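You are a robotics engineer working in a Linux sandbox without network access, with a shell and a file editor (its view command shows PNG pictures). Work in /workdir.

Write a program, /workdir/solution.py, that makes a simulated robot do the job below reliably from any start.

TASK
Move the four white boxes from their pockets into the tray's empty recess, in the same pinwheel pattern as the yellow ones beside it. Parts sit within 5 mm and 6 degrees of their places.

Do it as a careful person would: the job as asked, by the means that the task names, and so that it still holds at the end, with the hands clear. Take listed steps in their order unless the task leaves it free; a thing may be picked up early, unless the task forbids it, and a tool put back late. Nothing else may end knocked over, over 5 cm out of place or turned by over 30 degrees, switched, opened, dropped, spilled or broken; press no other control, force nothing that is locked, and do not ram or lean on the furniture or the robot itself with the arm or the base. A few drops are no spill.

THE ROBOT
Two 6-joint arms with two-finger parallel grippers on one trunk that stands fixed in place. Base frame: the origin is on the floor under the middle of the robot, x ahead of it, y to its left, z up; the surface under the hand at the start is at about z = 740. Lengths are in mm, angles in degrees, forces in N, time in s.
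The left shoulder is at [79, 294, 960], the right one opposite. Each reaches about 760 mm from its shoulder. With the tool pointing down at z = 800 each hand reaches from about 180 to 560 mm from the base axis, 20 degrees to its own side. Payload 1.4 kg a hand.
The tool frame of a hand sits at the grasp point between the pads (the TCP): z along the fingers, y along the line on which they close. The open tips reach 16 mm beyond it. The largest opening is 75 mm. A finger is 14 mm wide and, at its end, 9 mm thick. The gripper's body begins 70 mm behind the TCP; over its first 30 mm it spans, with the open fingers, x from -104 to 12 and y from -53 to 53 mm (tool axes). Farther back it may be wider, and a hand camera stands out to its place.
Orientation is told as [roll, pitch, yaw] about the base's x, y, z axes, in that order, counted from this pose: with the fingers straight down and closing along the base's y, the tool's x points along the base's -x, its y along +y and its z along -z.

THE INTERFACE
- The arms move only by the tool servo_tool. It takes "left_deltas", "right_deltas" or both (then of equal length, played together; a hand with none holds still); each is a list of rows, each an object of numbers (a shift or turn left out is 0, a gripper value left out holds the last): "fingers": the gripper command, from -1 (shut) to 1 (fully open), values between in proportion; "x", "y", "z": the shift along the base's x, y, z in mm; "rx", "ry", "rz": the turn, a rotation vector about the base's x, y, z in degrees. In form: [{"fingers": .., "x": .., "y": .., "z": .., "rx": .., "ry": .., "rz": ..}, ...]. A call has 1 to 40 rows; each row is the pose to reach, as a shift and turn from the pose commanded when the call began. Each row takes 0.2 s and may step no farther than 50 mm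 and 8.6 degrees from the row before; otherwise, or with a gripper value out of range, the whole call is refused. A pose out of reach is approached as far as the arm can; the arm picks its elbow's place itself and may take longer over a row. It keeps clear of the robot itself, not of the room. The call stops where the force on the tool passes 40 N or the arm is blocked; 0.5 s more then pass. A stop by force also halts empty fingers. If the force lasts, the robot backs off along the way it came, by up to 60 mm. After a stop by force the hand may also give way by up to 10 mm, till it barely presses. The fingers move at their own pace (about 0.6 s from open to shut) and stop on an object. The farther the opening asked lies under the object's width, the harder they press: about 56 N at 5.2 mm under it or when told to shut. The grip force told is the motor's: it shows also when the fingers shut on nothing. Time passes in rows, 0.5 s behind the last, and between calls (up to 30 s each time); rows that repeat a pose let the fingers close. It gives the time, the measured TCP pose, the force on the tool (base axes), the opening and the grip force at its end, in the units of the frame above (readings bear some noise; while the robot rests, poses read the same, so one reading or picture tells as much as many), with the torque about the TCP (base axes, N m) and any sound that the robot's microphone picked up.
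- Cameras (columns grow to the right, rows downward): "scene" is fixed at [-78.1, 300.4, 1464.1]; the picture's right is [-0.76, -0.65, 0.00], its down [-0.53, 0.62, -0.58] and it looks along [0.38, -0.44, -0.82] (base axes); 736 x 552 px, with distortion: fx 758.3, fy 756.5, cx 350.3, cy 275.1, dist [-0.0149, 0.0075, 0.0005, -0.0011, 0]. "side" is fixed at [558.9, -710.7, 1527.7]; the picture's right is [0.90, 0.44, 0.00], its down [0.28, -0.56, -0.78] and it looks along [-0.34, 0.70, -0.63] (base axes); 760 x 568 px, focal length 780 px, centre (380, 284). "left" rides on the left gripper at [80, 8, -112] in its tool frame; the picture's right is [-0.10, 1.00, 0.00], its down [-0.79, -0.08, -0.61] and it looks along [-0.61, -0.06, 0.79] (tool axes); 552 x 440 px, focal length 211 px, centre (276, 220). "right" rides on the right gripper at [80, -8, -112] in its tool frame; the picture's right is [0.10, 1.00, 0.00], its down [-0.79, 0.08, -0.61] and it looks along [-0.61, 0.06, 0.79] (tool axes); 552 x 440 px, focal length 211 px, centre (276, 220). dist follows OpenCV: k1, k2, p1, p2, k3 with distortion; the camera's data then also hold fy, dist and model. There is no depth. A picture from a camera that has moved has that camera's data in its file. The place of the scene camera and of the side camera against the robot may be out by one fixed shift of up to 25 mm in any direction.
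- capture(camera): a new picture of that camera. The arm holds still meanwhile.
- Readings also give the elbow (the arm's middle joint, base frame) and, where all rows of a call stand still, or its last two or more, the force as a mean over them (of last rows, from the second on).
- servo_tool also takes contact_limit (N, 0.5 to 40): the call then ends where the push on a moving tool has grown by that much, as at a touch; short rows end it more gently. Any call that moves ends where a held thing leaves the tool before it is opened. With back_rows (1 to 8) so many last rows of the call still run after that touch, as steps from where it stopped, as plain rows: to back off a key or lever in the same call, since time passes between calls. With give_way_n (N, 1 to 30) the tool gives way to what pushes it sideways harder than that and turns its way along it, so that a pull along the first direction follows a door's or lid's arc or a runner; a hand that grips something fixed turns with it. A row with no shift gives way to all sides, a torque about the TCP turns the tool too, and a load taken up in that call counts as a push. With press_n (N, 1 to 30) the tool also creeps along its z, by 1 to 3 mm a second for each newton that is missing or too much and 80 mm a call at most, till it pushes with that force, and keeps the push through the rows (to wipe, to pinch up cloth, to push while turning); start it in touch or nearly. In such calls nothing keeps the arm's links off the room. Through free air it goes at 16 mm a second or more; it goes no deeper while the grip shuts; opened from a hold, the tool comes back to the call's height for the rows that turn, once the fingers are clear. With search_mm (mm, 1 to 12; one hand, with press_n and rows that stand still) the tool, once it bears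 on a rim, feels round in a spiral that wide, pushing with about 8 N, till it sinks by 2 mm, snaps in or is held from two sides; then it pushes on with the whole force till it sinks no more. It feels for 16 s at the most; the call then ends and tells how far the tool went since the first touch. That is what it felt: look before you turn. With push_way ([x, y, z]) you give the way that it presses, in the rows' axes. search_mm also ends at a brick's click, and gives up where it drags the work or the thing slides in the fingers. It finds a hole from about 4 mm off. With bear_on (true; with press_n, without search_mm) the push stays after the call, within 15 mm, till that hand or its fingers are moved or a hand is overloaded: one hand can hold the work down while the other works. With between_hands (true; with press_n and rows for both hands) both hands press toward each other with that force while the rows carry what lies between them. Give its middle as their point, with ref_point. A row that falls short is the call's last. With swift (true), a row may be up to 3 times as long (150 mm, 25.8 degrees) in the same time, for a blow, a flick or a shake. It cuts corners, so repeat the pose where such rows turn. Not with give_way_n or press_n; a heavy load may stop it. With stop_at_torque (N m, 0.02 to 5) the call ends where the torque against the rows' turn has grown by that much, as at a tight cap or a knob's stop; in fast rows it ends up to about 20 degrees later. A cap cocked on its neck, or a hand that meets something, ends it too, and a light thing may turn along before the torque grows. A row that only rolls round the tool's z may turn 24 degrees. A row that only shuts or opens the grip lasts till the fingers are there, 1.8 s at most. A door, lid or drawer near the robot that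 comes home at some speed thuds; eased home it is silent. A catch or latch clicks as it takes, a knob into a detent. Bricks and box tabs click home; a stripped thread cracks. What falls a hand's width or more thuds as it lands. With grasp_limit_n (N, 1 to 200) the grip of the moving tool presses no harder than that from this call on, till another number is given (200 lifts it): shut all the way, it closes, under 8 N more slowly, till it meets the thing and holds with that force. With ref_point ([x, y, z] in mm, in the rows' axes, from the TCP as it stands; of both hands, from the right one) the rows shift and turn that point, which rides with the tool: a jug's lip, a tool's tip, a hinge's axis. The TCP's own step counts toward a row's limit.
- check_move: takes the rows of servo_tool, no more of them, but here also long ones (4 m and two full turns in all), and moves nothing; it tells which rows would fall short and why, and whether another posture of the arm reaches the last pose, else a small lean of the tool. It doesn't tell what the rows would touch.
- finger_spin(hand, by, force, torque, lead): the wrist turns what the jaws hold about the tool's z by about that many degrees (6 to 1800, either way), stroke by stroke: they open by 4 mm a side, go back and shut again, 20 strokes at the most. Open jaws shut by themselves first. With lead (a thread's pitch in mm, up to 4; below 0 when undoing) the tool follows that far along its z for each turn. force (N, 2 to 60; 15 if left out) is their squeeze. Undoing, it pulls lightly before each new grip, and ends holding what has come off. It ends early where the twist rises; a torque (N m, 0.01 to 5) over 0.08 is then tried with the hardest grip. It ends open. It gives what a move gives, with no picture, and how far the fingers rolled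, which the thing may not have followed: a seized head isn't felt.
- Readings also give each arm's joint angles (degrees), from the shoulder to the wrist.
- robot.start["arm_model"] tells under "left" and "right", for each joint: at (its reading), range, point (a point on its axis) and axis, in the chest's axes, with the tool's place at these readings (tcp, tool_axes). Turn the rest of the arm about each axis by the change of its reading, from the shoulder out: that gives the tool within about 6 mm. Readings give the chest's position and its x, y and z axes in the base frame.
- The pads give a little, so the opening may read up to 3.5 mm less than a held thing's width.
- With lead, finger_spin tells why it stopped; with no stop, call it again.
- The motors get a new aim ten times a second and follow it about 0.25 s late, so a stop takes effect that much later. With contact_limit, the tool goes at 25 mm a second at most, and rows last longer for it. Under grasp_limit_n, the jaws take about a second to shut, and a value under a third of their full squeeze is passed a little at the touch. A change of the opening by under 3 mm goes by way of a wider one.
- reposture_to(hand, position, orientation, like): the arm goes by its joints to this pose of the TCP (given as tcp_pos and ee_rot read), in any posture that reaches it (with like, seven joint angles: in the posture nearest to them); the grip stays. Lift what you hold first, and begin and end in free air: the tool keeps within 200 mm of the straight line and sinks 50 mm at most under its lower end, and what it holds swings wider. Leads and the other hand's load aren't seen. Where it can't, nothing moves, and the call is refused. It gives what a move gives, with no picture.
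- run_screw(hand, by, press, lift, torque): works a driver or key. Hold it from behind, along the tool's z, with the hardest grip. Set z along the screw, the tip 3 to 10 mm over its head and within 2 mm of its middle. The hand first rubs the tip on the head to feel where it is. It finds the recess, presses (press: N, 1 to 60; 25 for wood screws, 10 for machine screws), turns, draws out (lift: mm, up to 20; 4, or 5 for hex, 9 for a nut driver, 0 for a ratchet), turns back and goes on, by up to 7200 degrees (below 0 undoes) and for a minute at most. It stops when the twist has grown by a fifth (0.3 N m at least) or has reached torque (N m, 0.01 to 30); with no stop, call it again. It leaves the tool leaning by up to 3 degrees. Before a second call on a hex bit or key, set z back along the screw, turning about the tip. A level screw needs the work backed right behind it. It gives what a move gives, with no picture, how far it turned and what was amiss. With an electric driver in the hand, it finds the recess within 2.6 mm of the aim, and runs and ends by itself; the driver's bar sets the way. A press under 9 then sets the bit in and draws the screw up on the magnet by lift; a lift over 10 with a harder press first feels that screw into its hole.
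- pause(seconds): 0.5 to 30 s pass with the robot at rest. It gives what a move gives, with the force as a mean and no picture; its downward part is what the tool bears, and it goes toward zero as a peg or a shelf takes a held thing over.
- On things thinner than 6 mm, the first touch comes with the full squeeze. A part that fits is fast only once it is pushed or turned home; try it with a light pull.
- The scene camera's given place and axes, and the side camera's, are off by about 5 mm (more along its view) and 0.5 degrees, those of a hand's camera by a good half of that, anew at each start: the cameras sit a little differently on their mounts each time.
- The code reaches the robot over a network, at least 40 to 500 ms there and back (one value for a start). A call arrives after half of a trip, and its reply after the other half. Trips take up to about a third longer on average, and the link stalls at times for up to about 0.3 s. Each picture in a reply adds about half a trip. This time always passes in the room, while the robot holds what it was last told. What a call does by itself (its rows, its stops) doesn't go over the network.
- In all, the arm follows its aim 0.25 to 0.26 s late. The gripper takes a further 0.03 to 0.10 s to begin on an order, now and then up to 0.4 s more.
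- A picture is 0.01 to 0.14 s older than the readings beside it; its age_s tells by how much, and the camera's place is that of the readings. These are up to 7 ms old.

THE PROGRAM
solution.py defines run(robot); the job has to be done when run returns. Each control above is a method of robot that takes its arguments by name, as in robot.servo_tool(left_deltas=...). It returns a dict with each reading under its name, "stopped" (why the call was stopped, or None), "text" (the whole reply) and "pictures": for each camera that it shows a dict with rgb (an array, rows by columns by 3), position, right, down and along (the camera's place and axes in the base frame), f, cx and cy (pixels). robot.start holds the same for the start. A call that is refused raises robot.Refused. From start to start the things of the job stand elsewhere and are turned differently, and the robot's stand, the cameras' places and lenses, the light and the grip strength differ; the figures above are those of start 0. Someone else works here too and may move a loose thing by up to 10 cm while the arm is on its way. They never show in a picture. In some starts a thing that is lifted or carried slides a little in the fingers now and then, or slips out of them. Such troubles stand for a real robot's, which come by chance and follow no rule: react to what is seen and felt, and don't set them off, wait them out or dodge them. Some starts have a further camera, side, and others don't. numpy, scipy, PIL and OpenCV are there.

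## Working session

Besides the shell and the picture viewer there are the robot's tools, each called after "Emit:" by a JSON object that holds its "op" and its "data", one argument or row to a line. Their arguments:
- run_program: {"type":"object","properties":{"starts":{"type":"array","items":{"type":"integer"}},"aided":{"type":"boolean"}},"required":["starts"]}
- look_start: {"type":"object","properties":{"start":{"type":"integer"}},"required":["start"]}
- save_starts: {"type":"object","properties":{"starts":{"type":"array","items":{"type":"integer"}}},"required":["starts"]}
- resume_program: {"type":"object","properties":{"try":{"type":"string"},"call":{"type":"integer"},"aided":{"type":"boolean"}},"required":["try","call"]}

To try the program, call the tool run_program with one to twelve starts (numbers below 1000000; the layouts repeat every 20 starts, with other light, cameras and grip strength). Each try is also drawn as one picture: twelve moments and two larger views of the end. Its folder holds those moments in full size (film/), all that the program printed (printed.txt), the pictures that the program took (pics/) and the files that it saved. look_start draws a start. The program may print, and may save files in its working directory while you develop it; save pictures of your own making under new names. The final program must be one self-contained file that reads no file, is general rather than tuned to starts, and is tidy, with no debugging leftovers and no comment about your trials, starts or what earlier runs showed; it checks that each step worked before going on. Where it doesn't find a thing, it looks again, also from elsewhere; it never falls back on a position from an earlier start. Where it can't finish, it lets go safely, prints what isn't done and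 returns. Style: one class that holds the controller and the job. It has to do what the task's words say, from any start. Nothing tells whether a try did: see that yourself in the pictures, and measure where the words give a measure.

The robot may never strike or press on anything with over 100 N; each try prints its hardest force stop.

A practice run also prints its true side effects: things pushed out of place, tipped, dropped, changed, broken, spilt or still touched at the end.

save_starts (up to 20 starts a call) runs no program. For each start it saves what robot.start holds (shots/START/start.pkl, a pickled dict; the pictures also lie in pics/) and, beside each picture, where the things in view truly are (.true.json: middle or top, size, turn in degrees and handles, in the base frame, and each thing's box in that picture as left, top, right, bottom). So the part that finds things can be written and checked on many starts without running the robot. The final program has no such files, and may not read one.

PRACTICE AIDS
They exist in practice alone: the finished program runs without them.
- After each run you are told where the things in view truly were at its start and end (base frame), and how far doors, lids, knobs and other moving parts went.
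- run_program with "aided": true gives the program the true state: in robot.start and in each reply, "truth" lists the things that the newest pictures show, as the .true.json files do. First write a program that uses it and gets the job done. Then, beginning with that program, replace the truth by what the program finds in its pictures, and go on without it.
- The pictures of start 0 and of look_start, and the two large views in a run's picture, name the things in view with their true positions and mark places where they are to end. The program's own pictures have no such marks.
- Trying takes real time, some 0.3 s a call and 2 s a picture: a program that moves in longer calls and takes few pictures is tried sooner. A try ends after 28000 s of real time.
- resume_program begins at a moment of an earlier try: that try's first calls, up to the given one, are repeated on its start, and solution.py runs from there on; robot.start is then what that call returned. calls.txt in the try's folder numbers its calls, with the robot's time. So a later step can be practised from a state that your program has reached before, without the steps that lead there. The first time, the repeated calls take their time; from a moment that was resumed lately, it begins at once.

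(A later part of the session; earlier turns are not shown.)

View /workdir/runs/030_start1019/film.png

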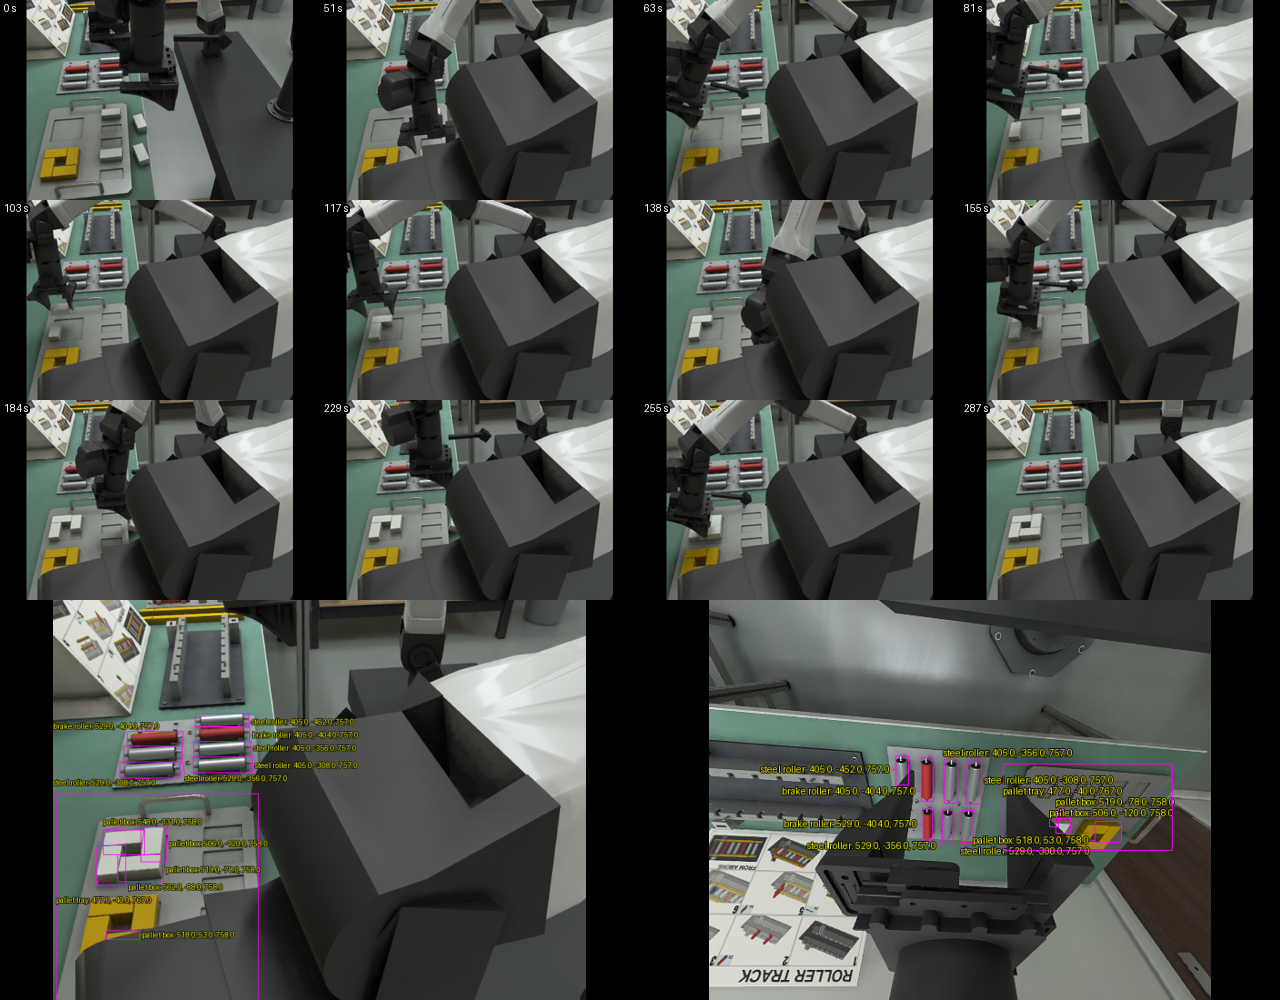

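Emit:
{"op": "run_program", "data": {
  "starts": [1020,1021,1022,1023,1024,1025,1026,1027,1028,1029]
}}

```text
start 1020: the program ran to its end; ended at 258 s after 183 calls; force stops 0; side effects: none; picture: runs/031_start1020/film.png
truly, at the start (base frame, mm): pallet box middle [305.0, 162.0, 758.0], turned -90.0 degrees; pallet box middle [305.0, 110.0, 758.0], turned -90.0 degrees; pallet box middle [305.0, 58.0, 758.0], turned -90.0 degrees; pallet box middle [297.0, -88.0, 751.0], turned -116.0 degrees; pallet box middle [418.0, 203.0, 758.0], turned 90.0 degrees; pallet box middle [403.0, 160.0, 758.0], turned -180.0 degrees; pallet box middle [461.0, 188.0, 758.0], turned 0.0 degrees; pallet box middle [446.0, 146.0, 758.0], turned -90.0 degrees; pallet tray middle [377.0, 110.0, 767.0], turned -90.0 degrees; steel roller middle [305.0, -158.0, 757.0], turned -90.0 degrees; steel roller middle [305.0, -206.0, 757.0], turned -90.0 degrees; steel roller middle [429.0, -158.0, 757.0], turned -90.0 degrees; brake roller middle [305.0, -254.0, 757.0], turned -90.0 degrees; steel roller middle [429.0, -206.0, 757.0], turned -90.0 degrees; steel roller middle [305.0, -302.0, 757.0], turned -90.0 degrees; brake roller middle [429.0, -254.0, 757.0], turned -90.0 degrees
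truly, at the end (base frame, mm): pallet box middle [405.0, 31.0, 758.0], turned 0.0 degrees; pallet box middle [448.0, 20.0, 758.0], turned -90.0 degrees; pallet box middle [462.0, 62.0, 758.0], turned 0.0 degrees; pallet box middle [420.0, 73.0, 758.0], turned -90.0 degrees; steel roller middle [305.0, -302.0, 757.0], turned -90.0 degrees; brake roller middle [305.0, -254.0, 757.0], turned -90.0 degrees; steel roller middle [305.0, -206.0, 757.0], turned -90.0 degrees; brake roller middle [429.0, -254.0, 757.0], turned -90.0 degrees; steel roller middle [305.0, -158.0, 757.0], turned -90.0 degrees; pallet box middle [418.0, 203.0, 758.0], turned 90.0 degrees; steel roller middle [429.0, -206.0, 757.0], turned -90.0 degrees; pallet box middle [403.0, 160.0, 758.0], turned -180.0 degrees; pallet box middle [460.0, 188.0, 758.0], turned 0.0 degrees; steel roller middle [429.0, -158.0, 757.0], turned -90.0 degrees; pallet box middle [446.0, 146.0, 758.0], turned -90.0 degrees; pallet tray middle [377.0, 110.0, 767.0], turned -90.0 degrees
Setback: the box is not where it was
Done: the four white boxes sit in the recess.

start 1021: the program ran to its end; ended at 327 s after 256 calls; force stops 0; side effects: none; picture: runs/031_start1021/film.png
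truly, at the start (base frame, mm): pallet box middle [305.0, 62.0, 758.0], turned -90.0 degrees; pallet box middle [305.0, 10.0, 758.0], turned -90.0 degrees; pallet box middle [305.0, -42.0, 758.0], turned -90.0 degrees; pallet box middle [261.0, -181.0, 751.0], turned 63.0 degrees; pallet box middle [403.0, 60.0, 758.0], turned -180.0 degrees; pallet box middle [418.0, 103.0, 758.0], turned 90.0 degrees; pallet tray middle [377.0, 10.0, 767.0], turned -90.0 degrees; pallet box middle [446.0, 45.0, 758.0], turned -90.0 degrees; pallet box middle [461.0, 88.0, 758.0], turned 0.0 degrees; steel roller middle [305.0, -258.0, 757.0], turned -90.0 degrees; steel roller middle [305.0, -306.0, 757.0], turned -90.0 degrees; steel roller middle [429.0, -258.0, 757.0], turned -90.0 degrees; steel roller middle [429.0, -306.0, 757.0], turned -90.0 degrees; brake roller middle [305.0, -354.0, 757.0], turned -90.0 degrees; brake roller middle [429.0, -354.0, 757.0], turned -90.0 degrees; steel roller middle [305.0, -402.0, 757.0], turned -90.0 degrees
truly, at the end (base frame, mm): pallet box middle [402.0, -70.0, 758.0], turned 0.0 degrees; pallet box middle [462.0, -42.0, 758.0], turned 0.0 degrees; pallet box middle [445.0, -84.0, 758.0], turned -90.0 degrees; pallet box middle [419.0, -27.0, 758.0], turned 91.0 degrees; brake roller middle [305.0, -354.0, 757.0], turned -90.0 degrees; steel roller middle [305.0, -306.0, 757.0], turned -90.0 degrees; steel roller middle [305.0, -402.0, 757.0], turned -90.0 degrees; steel roller middle [305.0, -258.0, 757.0], turned -90.0 degrees; brake roller middle [429.0, -354.0, 757.0], turned -90.0 degrees; steel roller middle [429.0, -306.0, 757.0], turned -90.0 degrees; steel roller middle [429.0, -258.0, 757.0], turned -90.0 degrees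; pallet box middle [418.0, 103.0, 758.0], turned 90.0 degrees; pallet box middle [403.0, 60.0, 758.0], turned 180.0 degrees; pallet box middle [461.0, 88.0, 758.0], turned 0.0 degrees; pallet box middle [446.0, 45.0, 758.0], turned -90.0 degrees; pallet tray middle [377.0, 10.0, 767.0], turned -90.0 degrees
Setback: the box does not go down into its place
Done: the four white boxes sit in the recess.

start 1022: the program ran to its end; ended at 276 s after 184 calls; force stops 0; side effects: none; picture: runs/031_start1022/film.png
truly, at the start (base frame, mm): pallet box middle [305.0, 112.0, 758.0], turned -90.0 degrees; pallet box middle [305.0, 60.0, 758.0], turned -90.0 degrees; pallet box middle [219.0, 36.0, 751.0], turned 3.0 degrees; pallet box middle [278.0, -148.0, 751.0], turned 154.0 degrees; pallet box middle [403.0, 110.0, 758.0], turned 180.0 degrees; pallet box middle [418.0, 153.0, 758.0], turned 90.0 degrees; steel roller middle [305.0, -208.0, 757.0], turned -90.0 degrees; pallet tray middle [377.0, 60.0, 767.0], turned -90.0 degrees; pallet box middle [446.0, 95.0, 758.0], turned -90.0 degrees; pallet box middle [461.0, 138.0, 758.0], turned 0.0 degrees; steel roller middle [429.0, -208.0, 757.0], turned -90.0 degrees; steel roller middle [305.0, -256.0, 757.0], turned -90.0 degrees; steel roller middle [429.0, -256.0, 757.0], turned -90.0 degrees; brake roller middle [305.0, -304.0, 757.0], turned -90.0 degrees; brake roller middle [429.0, -304.0, 757.0], turned -90.0 degrees; steel roller middle [305.0, -352.0, 757.0], turned -90.0 degrees
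truly, at the end (base frame, mm): pallet box middle [402.0, -20.0, 758.0], turned 0.0 degrees; pallet box middle [461.0, 8.0, 758.0], turned 180.0 degrees; pallet box middle [419.0, 22.0, 758.0], turned -91.0 degrees; pallet box middle [446.0, -34.0, 758.0], turned -90.0 degrees; steel roller middle [305.0, -352.0, 757.0], turned -90.0 degrees; brake roller middle [305.0, -304.0, 757.0], turned -90.0 degrees; steel roller middle [305.0, -256.0, 757.0], turned -90.0 degrees; steel roller middle [305.0, -208.0, 757.0], turned -90.0 degrees; brake roller middle [429.0, -304.0, 757.0], turned -90.0 degrees; steel roller middle [429.0, -256.0, 757.0], turned -90.0 degrees; steel roller middle [429.0, -208.0, 757.0], turned -90.0 degrees; pallet box middle [418.0, 153.0, 758.0], turned 90.0 degrees; pallet box middle [403.0, 110.0, 758.0], turned 180.0 degrees; pallet box middle [461.0, 138.0, 758.0], turned 0.0 degrees; pallet box middle [446.0, 95.0, 758.0], turned -90.0 degrees; pallet tray middle [377.0, 60.0, 767.0], turned -90.0 degrees
Done: the four white boxes sit in the recess.

start 1023: the program ran to its end; ended at 296 s after 202 calls; force stops 0; side effects: none; picture: runs/031_start1023/film.png
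truly, at the start (base frame, mm): pallet box middle [355.0, 62.0, 758.0], turned -90.0 degrees; pallet box middle [355.0, 10.0, 758.0], turned -90.0 degrees; pallet box middle [355.0, -42.0, 758.0], turned -90.0 degrees; pallet box middle [355.0, -94.0, 758.0], turned -90.0 degrees; steel roller middle [355.0, -258.0, 757.0], turned -90.0 degrees; pallet box middle [468.0, 103.0, 758.0], turned 90.0 degrees; pallet box middle [453.0, 60.0, 758.0], turned -180.0 degrees; pallet box middle [511.0, 88.0, 758.0], turned 0.0 degrees; steel roller middle [355.0, -306.0, 757.0], turned -90.0 degrees; pallet tray middle [427.0, 10.0, 767.0], turned -90.0 degrees; pallet box middle [496.0, 45.0, 758.0], turned -90.0 degrees; steel roller middle [479.0, -258.0, 757.0], turned -90.0 degrees; brake roller middle [355.0, -354.0, 757.0], turned -90.0 degrees; steel roller middle [479.0, -306.0, 757.0], turned -90.0 degrees; steel roller middle [355.0, -402.0, 757.0], turned -90.0 degrees; brake roller middle [479.0, -354.0, 757.0], turned -90.0 degrees
truly, at the end (base frame, mm): pallet box middle [452.0, -70.0, 758.0], turned 0.0 degrees; pallet box middle [494.0, -84.0, 758.0], turned -90.0 degrees; pallet box middle [512.0, -42.0, 758.0], turned 0.0 degrees; pallet box middle [469.0, -25.0, 758.0], turned -90.0 degrees; brake roller middle [355.0, -354.0, 757.0], turned -90.0 degrees; steel roller middle [355.0, -306.0, 757.0], turned -90.0 degrees; steel roller middle [355.0, -402.0, 757.0], turned -90.0 degrees; steel roller middle [355.0, -258.0, 757.0], turned -90.0 degrees; brake roller middle [479.0, -354.0, 757.0], turned -90.0 degrees; steel roller middle [479.0, -306.0, 757.0], turned -90.0 degrees; steel roller middle [479.0, -258.0, 757.0], turned -90.0 degrees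; pallet box middle [468.0, 103.0, 758.0], turned 90.0 degrees; pallet box middle [453.0, 60.0, 758.0], turned 180.0 degrees; pallet box middle [511.0, 88.0, 758.0], turned 0.0 degrees; pallet box middle [496.0, 45.0, 758.0], turned -90.0 degrees; pallet tray middle [427.0, 10.0, 767.0], turned -90.0 degrees
Done: the four white boxes sit in the recess.

start 1024: the program ran to its end; ended at 296 s after 217 calls; force stops 0; side effects: none; picture: runs/031_start1024/film.png
truly, at the start (base frame, mm): pallet box middle [405.0, 12.0, 758.0], turned -90.0 degrees; pallet box middle [405.0, -40.0, 758.0], turned -90.0 degrees; pallet box middle [405.0, -92.0, 758.0], turned -90.0 degrees; pallet box middle [405.0, -144.0, 758.0], turned -90.0 degrees; pallet box middle [503.0, 10.0, 758.0], turned -180.0 degrees; pallet box middle [518.0, 53.0, 758.0], turned 90.0 degrees; pallet tray middle [477.0, -40.0, 767.0], turned -90.0 degrees; steel roller middle [405.0, -308.0, 757.0], turned -90.0 degrees; pallet box middle [546.0, -5.0, 758.0], turned -90.0 degrees; pallet box middle [561.0, 38.0, 758.0], turned 0.0 degrees; steel roller middle [405.0, -356.0, 757.0], turned -90.0 degrees; brake roller middle [405.0, -404.0, 757.0], turned -90.0 degrees; steel roller middle [529.0, -308.0, 757.0], turned -90.0 degrees; steel roller middle [529.0, -356.0, 757.0], turned -90.0 degrees; steel roller middle [405.0, -452.0, 757.0], turned -90.0 degrees; brake roller middle [529.0, -404.0, 757.0], turned -90.0 degrees
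truly, at the end (base frame, mm): pallet box middle [506.0, -120.0, 758.0], turned -180.0 degrees; pallet box middle [548.0, -131.0, 758.0], turned -90.0 degrees; pallet box middle [520.0, -75.0, 758.0], turned -90.0 degrees; pallet box middle [562.0, -88.0, 758.0], turned -180.0 degrees; steel roller middle [405.0, -356.0, 757.0], turned -90.0 degrees; steel roller middle [405.0, -308.0, 757.0], turned -90.0 degrees; brake roller middle [405.0, -404.0, 757.0], turned -90.0 degrees; steel roller middle [405.0, -452.0, 757.0], turned -90.0 degrees; steel roller middle [529.0, -356.0, 757.0], turned -90.0 degrees; steel roller middle [529.0, -308.0, 757.0], turned -90.0 degrees; brake roller middle [529.0, -404.0, 757.0], turned -90.0 degrees; pallet tray middle [477.0, -40.0, 767.0], turned -90.0 degrees; pallet box middle [518.0, 53.0, 758.0], turned 90.0 degrees
Done: the four white boxes sit in the recess.

start 1025: the program ran to its end; ended at 291 s after 184 calls; force stops 0; side effects: none; picture: runs/031_start1025/film.png
truly, at the start (base frame, mm): pallet box middle [405.0, 12.0, 758.0], turned -90.0 degrees; pallet box middle [405.0, -40.0, 758.0], turned -90.0 degrees; pallet box middle [405.0, -92.0, 758.0], turned -90.0 degrees; pallet box middle [356.0, -209.0, 751.0], turned 48.0 degrees; steel roller middle [405.0, -308.0, 757.0], turned -90.0 degrees; steel roller middle [405.0, -356.0, 757.0], turned -90.0 degrees; brake roller middle [405.0, -404.0, 757.0], turned -90.0 degrees; steel roller middle [529.0, -308.0, 757.0], turned -90.0 degrees; steel roller middle [405.0, -452.0, 757.0], turned -90.0 degrees; steel roller middle [529.0, -356.0, 757.0], turned -90.0 degrees; brake roller middle [529.0, -404.0, 757.0], turned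 -90.0 degrees; pallet tray middle [477.0, -40.0, 767.0], turned -90.0 degrees; pallet box middle [503.0, 10.0, 758.0], turned -180.0 degrees; pallet box middle [518.0, 53.0, 758.0], turned 90.0 degrees; pallet box middle [546.0, -5.0, 758.0], turned -90.0 degrees; pallet box middle [561.0, 38.0, 758.0], turned 0.0 degrees
truly, at the end (base frame, mm): pallet box middle [548.0, -131.0, 758.0], turned -90.0 degrees; pallet box middle [562.0, -88.0, 758.0], turned -180.0 degrees; pallet box middle [520.0, -76.0, 758.0], turned -89.0 degrees; pallet box middle [506.0, -120.0, 758.0], turned 0.0 degrees; steel roller middle [405.0, -308.0, 757.0], turned -90.0 degrees; steel roller middle [405.0, -356.0, 757.0], turned -90.0 degrees; brake roller middle [405.0, -404.0, 757.0], turned -90.0 degrees; steel roller middle [405.0, -452.0, 757.0], turned -90.0 degrees; steel roller middle [529.0, -308.0, 757.0], turned -90.0 degrees; steel roller middle [529.0, -356.0, 757.0], turned -90.0 degrees; brake roller middle [529.0, -404.0, 757.0], turned -90.0 degrees; pallet tray middle [477.0, -40.0, 767.0], turned -90.0 degrees; pallet box middle [518.0, 53.0, 758.0], turned 90.0 degrees
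Done: the four white boxes sit in the recess.

start 1026: the program ran to its end; ended at 195 s after 168 calls; force stops 0; side effects: none; picture: runs/031_start1026/film.png
truly, at the start (base frame, mm): pallet box middle [455.0, 12.0, 758.0], turned -90.0 degrees; pallet box middle [455.0, -40.0, 758.0], turned -90.0 degrees; pallet box middle [455.0, -92.0, 758.0], turned -90.0 degrees; pallet box middle [384.0, -121.0, 751.0], turned 179.0 degrees; steel roller middle [455.0, -308.0, 757.0], turned -90.0 degrees; steel roller middle [455.0, -356.0, 757.0], turned -90.0 degrees; brake roller middle [455.0, -404.0, 757.0], turned -90.0 degrees; pallet box middle [553.0, 10.0, 758.0], turned -180.0 degrees; pallet box middle [568.0, 53.0, 758.0], turned 90.0 degrees; pallet tray middle [527.0, -40.0, 767.0], turned -90.0 degrees; steel roller middle [455.0, -452.0, 757.0], turned -90.0 degrees; steel roller middle [579.0, -308.0, 757.0], turned -90.0 degrees; pallet box middle [596.0, -5.0, 758.0], turned -90.0 degrees; steel roller middle [579.0, -356.0, 757.0], turned -90.0 degrees; pallet box middle [611.0, 38.0, 758.0], turned 0.0 degrees; brake roller middle [579.0, -404.0, 757.0], turned -90.0 degrees
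truly, at the end (base frame, mm): pallet box middle [552.0, -116.0, 758.0], turned 0.0 degrees; pallet box middle [570.0, -74.0, 758.0], turned -90.0 degrees; pallet box middle [595.0, -130.0, 758.0], turned -90.0 degrees; pallet box middle [612.0, -88.0, 758.0], turned -180.0 degrees; steel roller middle [455.0, -356.0, 757.0], turned -90.0 degrees; steel roller middle [455.0, -308.0, 757.0], turned -90.0 degrees; brake roller middle [455.0, -404.0, 757.0], turned -90.0 degrees; steel roller middle [455.0, -452.0, 757.0], turned -90.0 degrees; steel roller middle [579.0, -356.0, 757.0], turned -90.0 degrees; steel roller middle [579.0, -308.0, 757.0], turned -90.0 degrees; brake roller middle [579.0, -404.0, 757.0], turned -90.0 degrees
Done: the four white boxes sit in the recess.

start 1027: the program ran to its end; ended at 231 s after 171 calls; force stops 0; side effects: none; picture: runs/031_start1027/film.png
truly, at the start (base frame, mm): pallet box middle [305.0, 12.0, 758.0], turned -90.0 degrees; pallet box middle [237.0, -35.0, 751.0], turned -4.0 degrees; pallet box middle [305.0, -92.0, 758.0], turned -90.0 degrees; pallet box middle [257.0, -243.0, 751.0], turned 60.0 degrees; steel roller middle [305.0, -308.0, 757.0], turned -90.0 degrees; pallet box middle [403.0, 10.0, 758.0], turned 180.0 degrees; steel roller middle [305.0, -356.0, 757.0], turned -90.0 degrees; steel roller middle [429.0, -308.0, 757.0], turned -90.0 degrees; pallet tray middle [377.0, -40.0, 767.0], turned -90.0 degrees; pallet box middle [418.0, 53.0, 758.0], turned 90.0 degrees; steel roller middle [429.0, -356.0, 757.0], turned -90.0 degrees; pallet box middle [446.0, -5.0, 758.0], turned -90.0 degrees; brake roller middle [305.0, -404.0, 757.0], turned -90.0 degrees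; pallet box middle [461.0, 38.0, 758.0], turned 0.0 degrees; brake roller middle [429.0, -404.0, 757.0], turned -90.0 degrees; steel roller middle [305.0, -452.0, 757.0], turned -90.0 degrees
truly, at the end (base frame, mm): pallet box middle [459.0, -88.0, 758.0], turned 180.0 degrees; pallet box middle [416.0, -77.0, 758.0], turned 90.0 degrees; pallet box middle [444.0, -131.0, 758.0], turned -90.0 degrees; pallet box middle [402.0, -120.0, 758.0], turned 0.0 degrees; steel roller middle [305.0, -356.0, 757.0], turned -90.0 degrees; steel roller middle [305.0, -308.0, 757.0], turned -90.0 degrees; brake roller middle [305.0, -404.0, 757.0], turned -90.0 degrees; steel roller middle [305.0, -452.0, 757.0], turned -90.0 degrees; steel roller middle [429.0, -356.0, 757.0], turned -90.0 degrees; steel roller middle [429.0, -308.0, 757.0], turned -90.0 degrees; brake roller middle [429.0, -404.0, 757.0], turned -90.0 degrees; pallet tray middle [377.0, -40.0, 767.0], turned -90.0 degrees; pallet box middle [418.0, 53.0, 758.0], turned 90.0 degrees; pallet box middle [461.0, 38.0, 758.0], turned 0.0 degrees; pallet box middle [403.0, 10.0, 758.0], turned 180.0 degrees; pallet box middle [446.0, -5.0, 758.0], turned -90.0 degrees
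Done: the four white boxes sit in the recess.

start 1028: the program ran to its end; ended at 291 s after 181 calls; force stops 0; side effects: none; picture: runs/031_start1028/film.png
truly, at the start (base frame, mm): pallet box middle [305.0, 12.0, 758.0], turned -90.0 degrees; pallet box middle [230.0, -17.0, 751.0], turned -12.0 degrees; pallet box middle [305.0, -92.0, 758.0], turned -90.0 degrees; pallet box middle [305.0, -144.0, 758.0], turned -90.0 degrees; steel roller middle [305.0, -308.0, 757.0], turned -90.0 degrees; steel roller middle [305.0, -356.0, 757.0], turned -90.0 degrees; steel roller middle [429.0, -308.0, 757.0], turned -90.0 degrees; pallet box middle [403.0, 10.0, 758.0], turned 180.0 degrees; brake roller middle [305.0, -404.0, 757.0], turned -90.0 degrees; pallet box middle [418.0, 53.0, 758.0], turned 90.0 degrees; steel roller middle [429.0, -356.0, 757.0], turned -90.0 degrees; pallet tray middle [377.0, -40.0, 767.0], turned -90.0 degrees; brake roller middle [429.0, -404.0, 757.0], turned -90.0 degrees; pallet box middle [446.0, -5.0, 758.0], turned -90.0 degrees; pallet box middle [461.0, 38.0, 758.0], turned 0.0 degrees; steel roller middle [305.0, -452.0, 757.0], turned -90.0 degrees
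truly, at the end (base frame, mm): pallet box middle [402.0, -120.0, 758.0], turned -180.0 degrees; pallet box middle [444.0, -133.0, 758.0], turned 90.0 degrees; pallet box middle [416.0, -77.0, 758.0], turned -90.0 degrees; pallet box middle [460.0, -88.0, 758.0], turned 179.0 degrees; steel roller middle [305.0, -356.0, 757.0], turned -90.0 degrees; steel roller middle [305.0, -308.0, 757.0], turned -90.0 degrees; brake roller middle [305.0, -404.0, 757.0], turned -90.0 degrees; steel roller middle [305.0, -452.0, 757.0], turned -90.0 degrees; steel roller middle [429.0, -356.0, 757.0], turned -90.0 degrees; steel roller middle [429.0, -308.0, 757.0], turned -90.0 degrees; brake roller middle [429.0, -404.0, 757.0], turned -90.0 degrees; pallet tray middle [377.0, -40.0, 767.0], turned -90.0 degrees; pallet box middle [418.0, 53.0, 758.0], turned 90.0 degrees; pallet box middle [403.0, 10.0, 758.0], turned -180.0 degrees; pallet box middle [461.0, 38.0, 758.0], turned 0.0 degrees; pallet box middle [446.0, -5.0, 758.0], turned -90.0 degrees
truly, parts that move: door lever turns from 0 (shut) to 40 (open) degrees: -0 at the start, -0 to -0 on the way, -0 at the end
Done: the four white boxes sit in the recess.

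start 1029: the program ran to its end; ended at 272 s after 192 calls; force stops 0; side effects: none; picture: runs/031_start1029/film.png
truly, at the start (base frame, mm): pallet box middle [227.0, -9.0, 751.0], turned -6.0 degrees; pallet box middle [305.0, -90.0, 758.0], turned -90.0 degrees; pallet box middle [305.0, -142.0, 758.0], turned -90.0 degrees; pallet box middle [227.0, -191.0, 751.0], turned 147.0 degrees; pallet box middle [403.0, -40.0, 758.0], turned -180.0 degrees; pallet box middle [418.0, 3.0, 758.0], turned 90.0 degrees; pallet tray middle [377.0, -90.0, 767.0], turned -90.0 degrees; pallet box middle [446.0, -55.0, 758.0], turned -90.0 degrees; pallet box middle [461.0, -12.0, 758.0], turned 0.0 degrees; steel roller middle [305.0, -358.0, 757.0], turned -90.0 degrees; steel roller middle [305.0, -406.0, 757.0], turned -90.0 degrees; steel roller middle [429.0, -358.0, 757.0], turned -90.0 degrees; steel roller middle [429.0, -406.0, 757.0], turned -90.0 degrees; brake roller middle [305.0, -454.0, 757.0], turned -90.0 degrees; brake roller middle [429.0, -454.0, 757.0], turned -90.0 degrees; steel roller middle [305.0, -502.0, 757.0], turned -90.0 degrees
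truly, at the end (base frame, mm): pallet box middle [416.0, -127.0, 758.0], turned 90.0 degrees; pallet box middle [444.0, -181.0, 758.0], turned -90.0 degrees; pallet box middle [461.0, -138.0, 758.0], turned 180.0 degrees; pallet box middle [402.0, -170.0, 758.0], turned 180.0 degrees; steel roller middle [305.0, -358.0, 757.0], turned -90.0 degrees; steel roller middle [305.0, -406.0, 757.0], turned -90.0 degrees; brake roller middle [305.0, -454.0, 757.0], turned -90.0 degrees; steel roller middle [305.0, -502.0, 757.0], turned -90.0 degrees; steel roller middle [429.0, -358.0, 757.0], turned -90.0 degrees; steel roller middle [429.0, -406.0, 757.0], turned -90.0 degrees; brake roller middle [429.0, -454.0, 757.0], turned -90.0 degrees; pallet tray middle [377.0, -90.0, 767.0], turned -90.0 degrees; pallet box middle [403.0, -40.0, 758.0], turned 180.0 degrees; pallet box middle [446.0, -55.0, 758.0], turned -90.0 degrees; pallet box middle [418.0, 3.0, 758.0], turned 90.0 degrees; door lever middle [722.0, 311.0, 1021.0], turned to -0.0 degrees (shut 0.0, open 40.0)
truly, parts that move: door lever turns from 0 (shut) to 40 (open) degrees: -0 at the start, -0 to -0 on the way, -0 at the end
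Done: the four white boxes sit in the recess.
```

```bash
cd /workdir/dev; python3 - <<'E'
import numpy as np
S=np.array([(26.25,-78.5,0),(40.75,-35.5,90),(83.75,-50,0),(69.25,-93,90)])
R={1020:((377,110),[(405,31,0),(448,20,-90),(462,62,0),(420,73,-90)]),
1021:((377,10),[(402,-70,0),(462,-42,0),(445,-84,-90),(419,-27,91)]),
1022:((377,60),[(402,-20,0),(461,8,180),(419,22,-91),(446,-34,-90)]),
1023:((427,10),[(452,-70,0),(494,-84,-90),(512,-42,0),(469,-25,-90)]),
1024:((477,-40),[(506,-120,-180),(548,-131,-90),(520,-75,-90),(562,-88,-180)]),
1025:((477,-40),[(548,-131,-90),(562,-88,-180),(520,-76,-89),(506,-120,0)]),
1026:((527,-40),[(552,-116,0),(570,-74,-90),(595,-130,-90),(612,-88,-180)]),
1027:((377,-40),[(459,-88,180),(416,-77,90),(444,-131,-90),(402,-120,0)]),
1028:((377,-40),[(402,-120,-180),(444,-133,90),(416,-77,-90),(460,-88,179)]),
1029:((377,-90),[(416,-127,90),(444,-181,-90),(461,-138,180),(402,-170,180)])}
for s,(t,B) in R.items():
    B=np.array(B,float); d=np.linalg.norm(B[:,None,:2]-t-S[None,:,:2],axis=2); k=d.argmin(1)
    print(s,sorted(map(int,k)),d.min(1).round(1),np.abs((B[:,2]-S[k,2]+90)%180-90))
E
cmp ../solution.py ../runs/031_start1029/solution.py && echo same
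```

```text
1020 [0, 1, 2, 3] [1.8 3.5 2.4 2.7] [0. 0. 0. 0.]
1021 [0, 1, 2, 3] [2.  2.4 1.6 2. ] [0. 0. 0. 1.]
1022 [0, 1, 2, 3] [2.  2.  2.8 1. ] [0. 0. 1. 0.]
1023 [0, 1, 2, 3] [2.  2.5 2.4 1.3] [0. 0. 0. 0.]
1024 [0, 1, 2, 3] [3.1 2.7 2.3 2.4] [0. 0. 0. 0.]
1025 [0, 1, 2, 3] [2.7 2.4 2.3 3.1] [0. 0. 1. 0.]
1026 [0, 1, 2, 3] [2.8 2.7 3.2 2.4] [0. 0. 0. 0.]
1027 [0, 1, 2, 3] [2.7 2.3 3.  2. ] [0. 0. 0. 0.]
1028 [0, 1, 2, 3] [2.  2.2 2.3 2.1] [0. 0. 0. 1.]
1029 [0, 1, 2, 3] [2.3 3.  2.  2. ] [0. 0. 0. 0.]
same
```

View /workdir/runs/031_start1021/film.png

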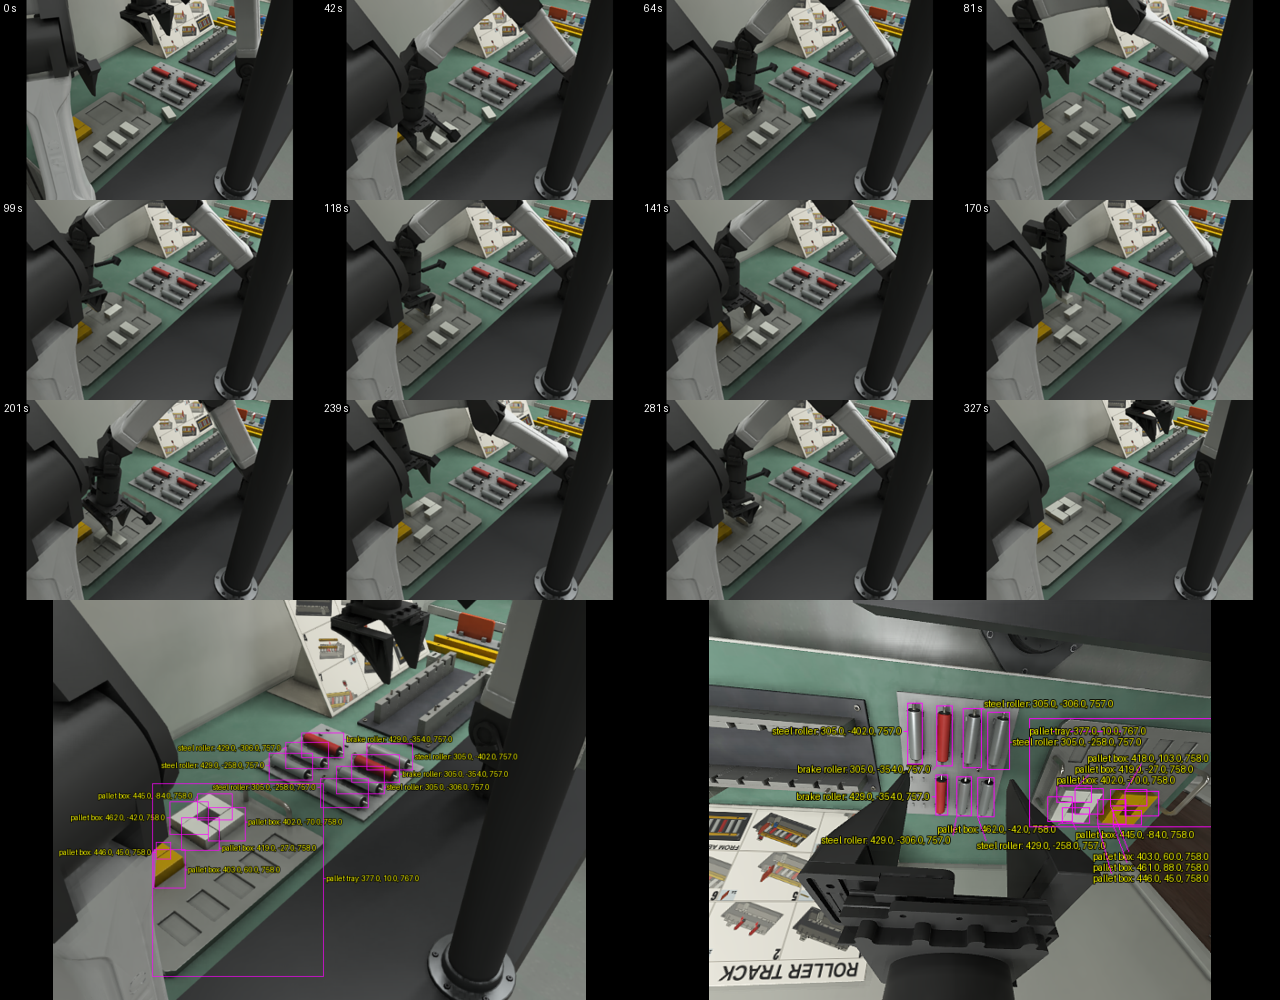

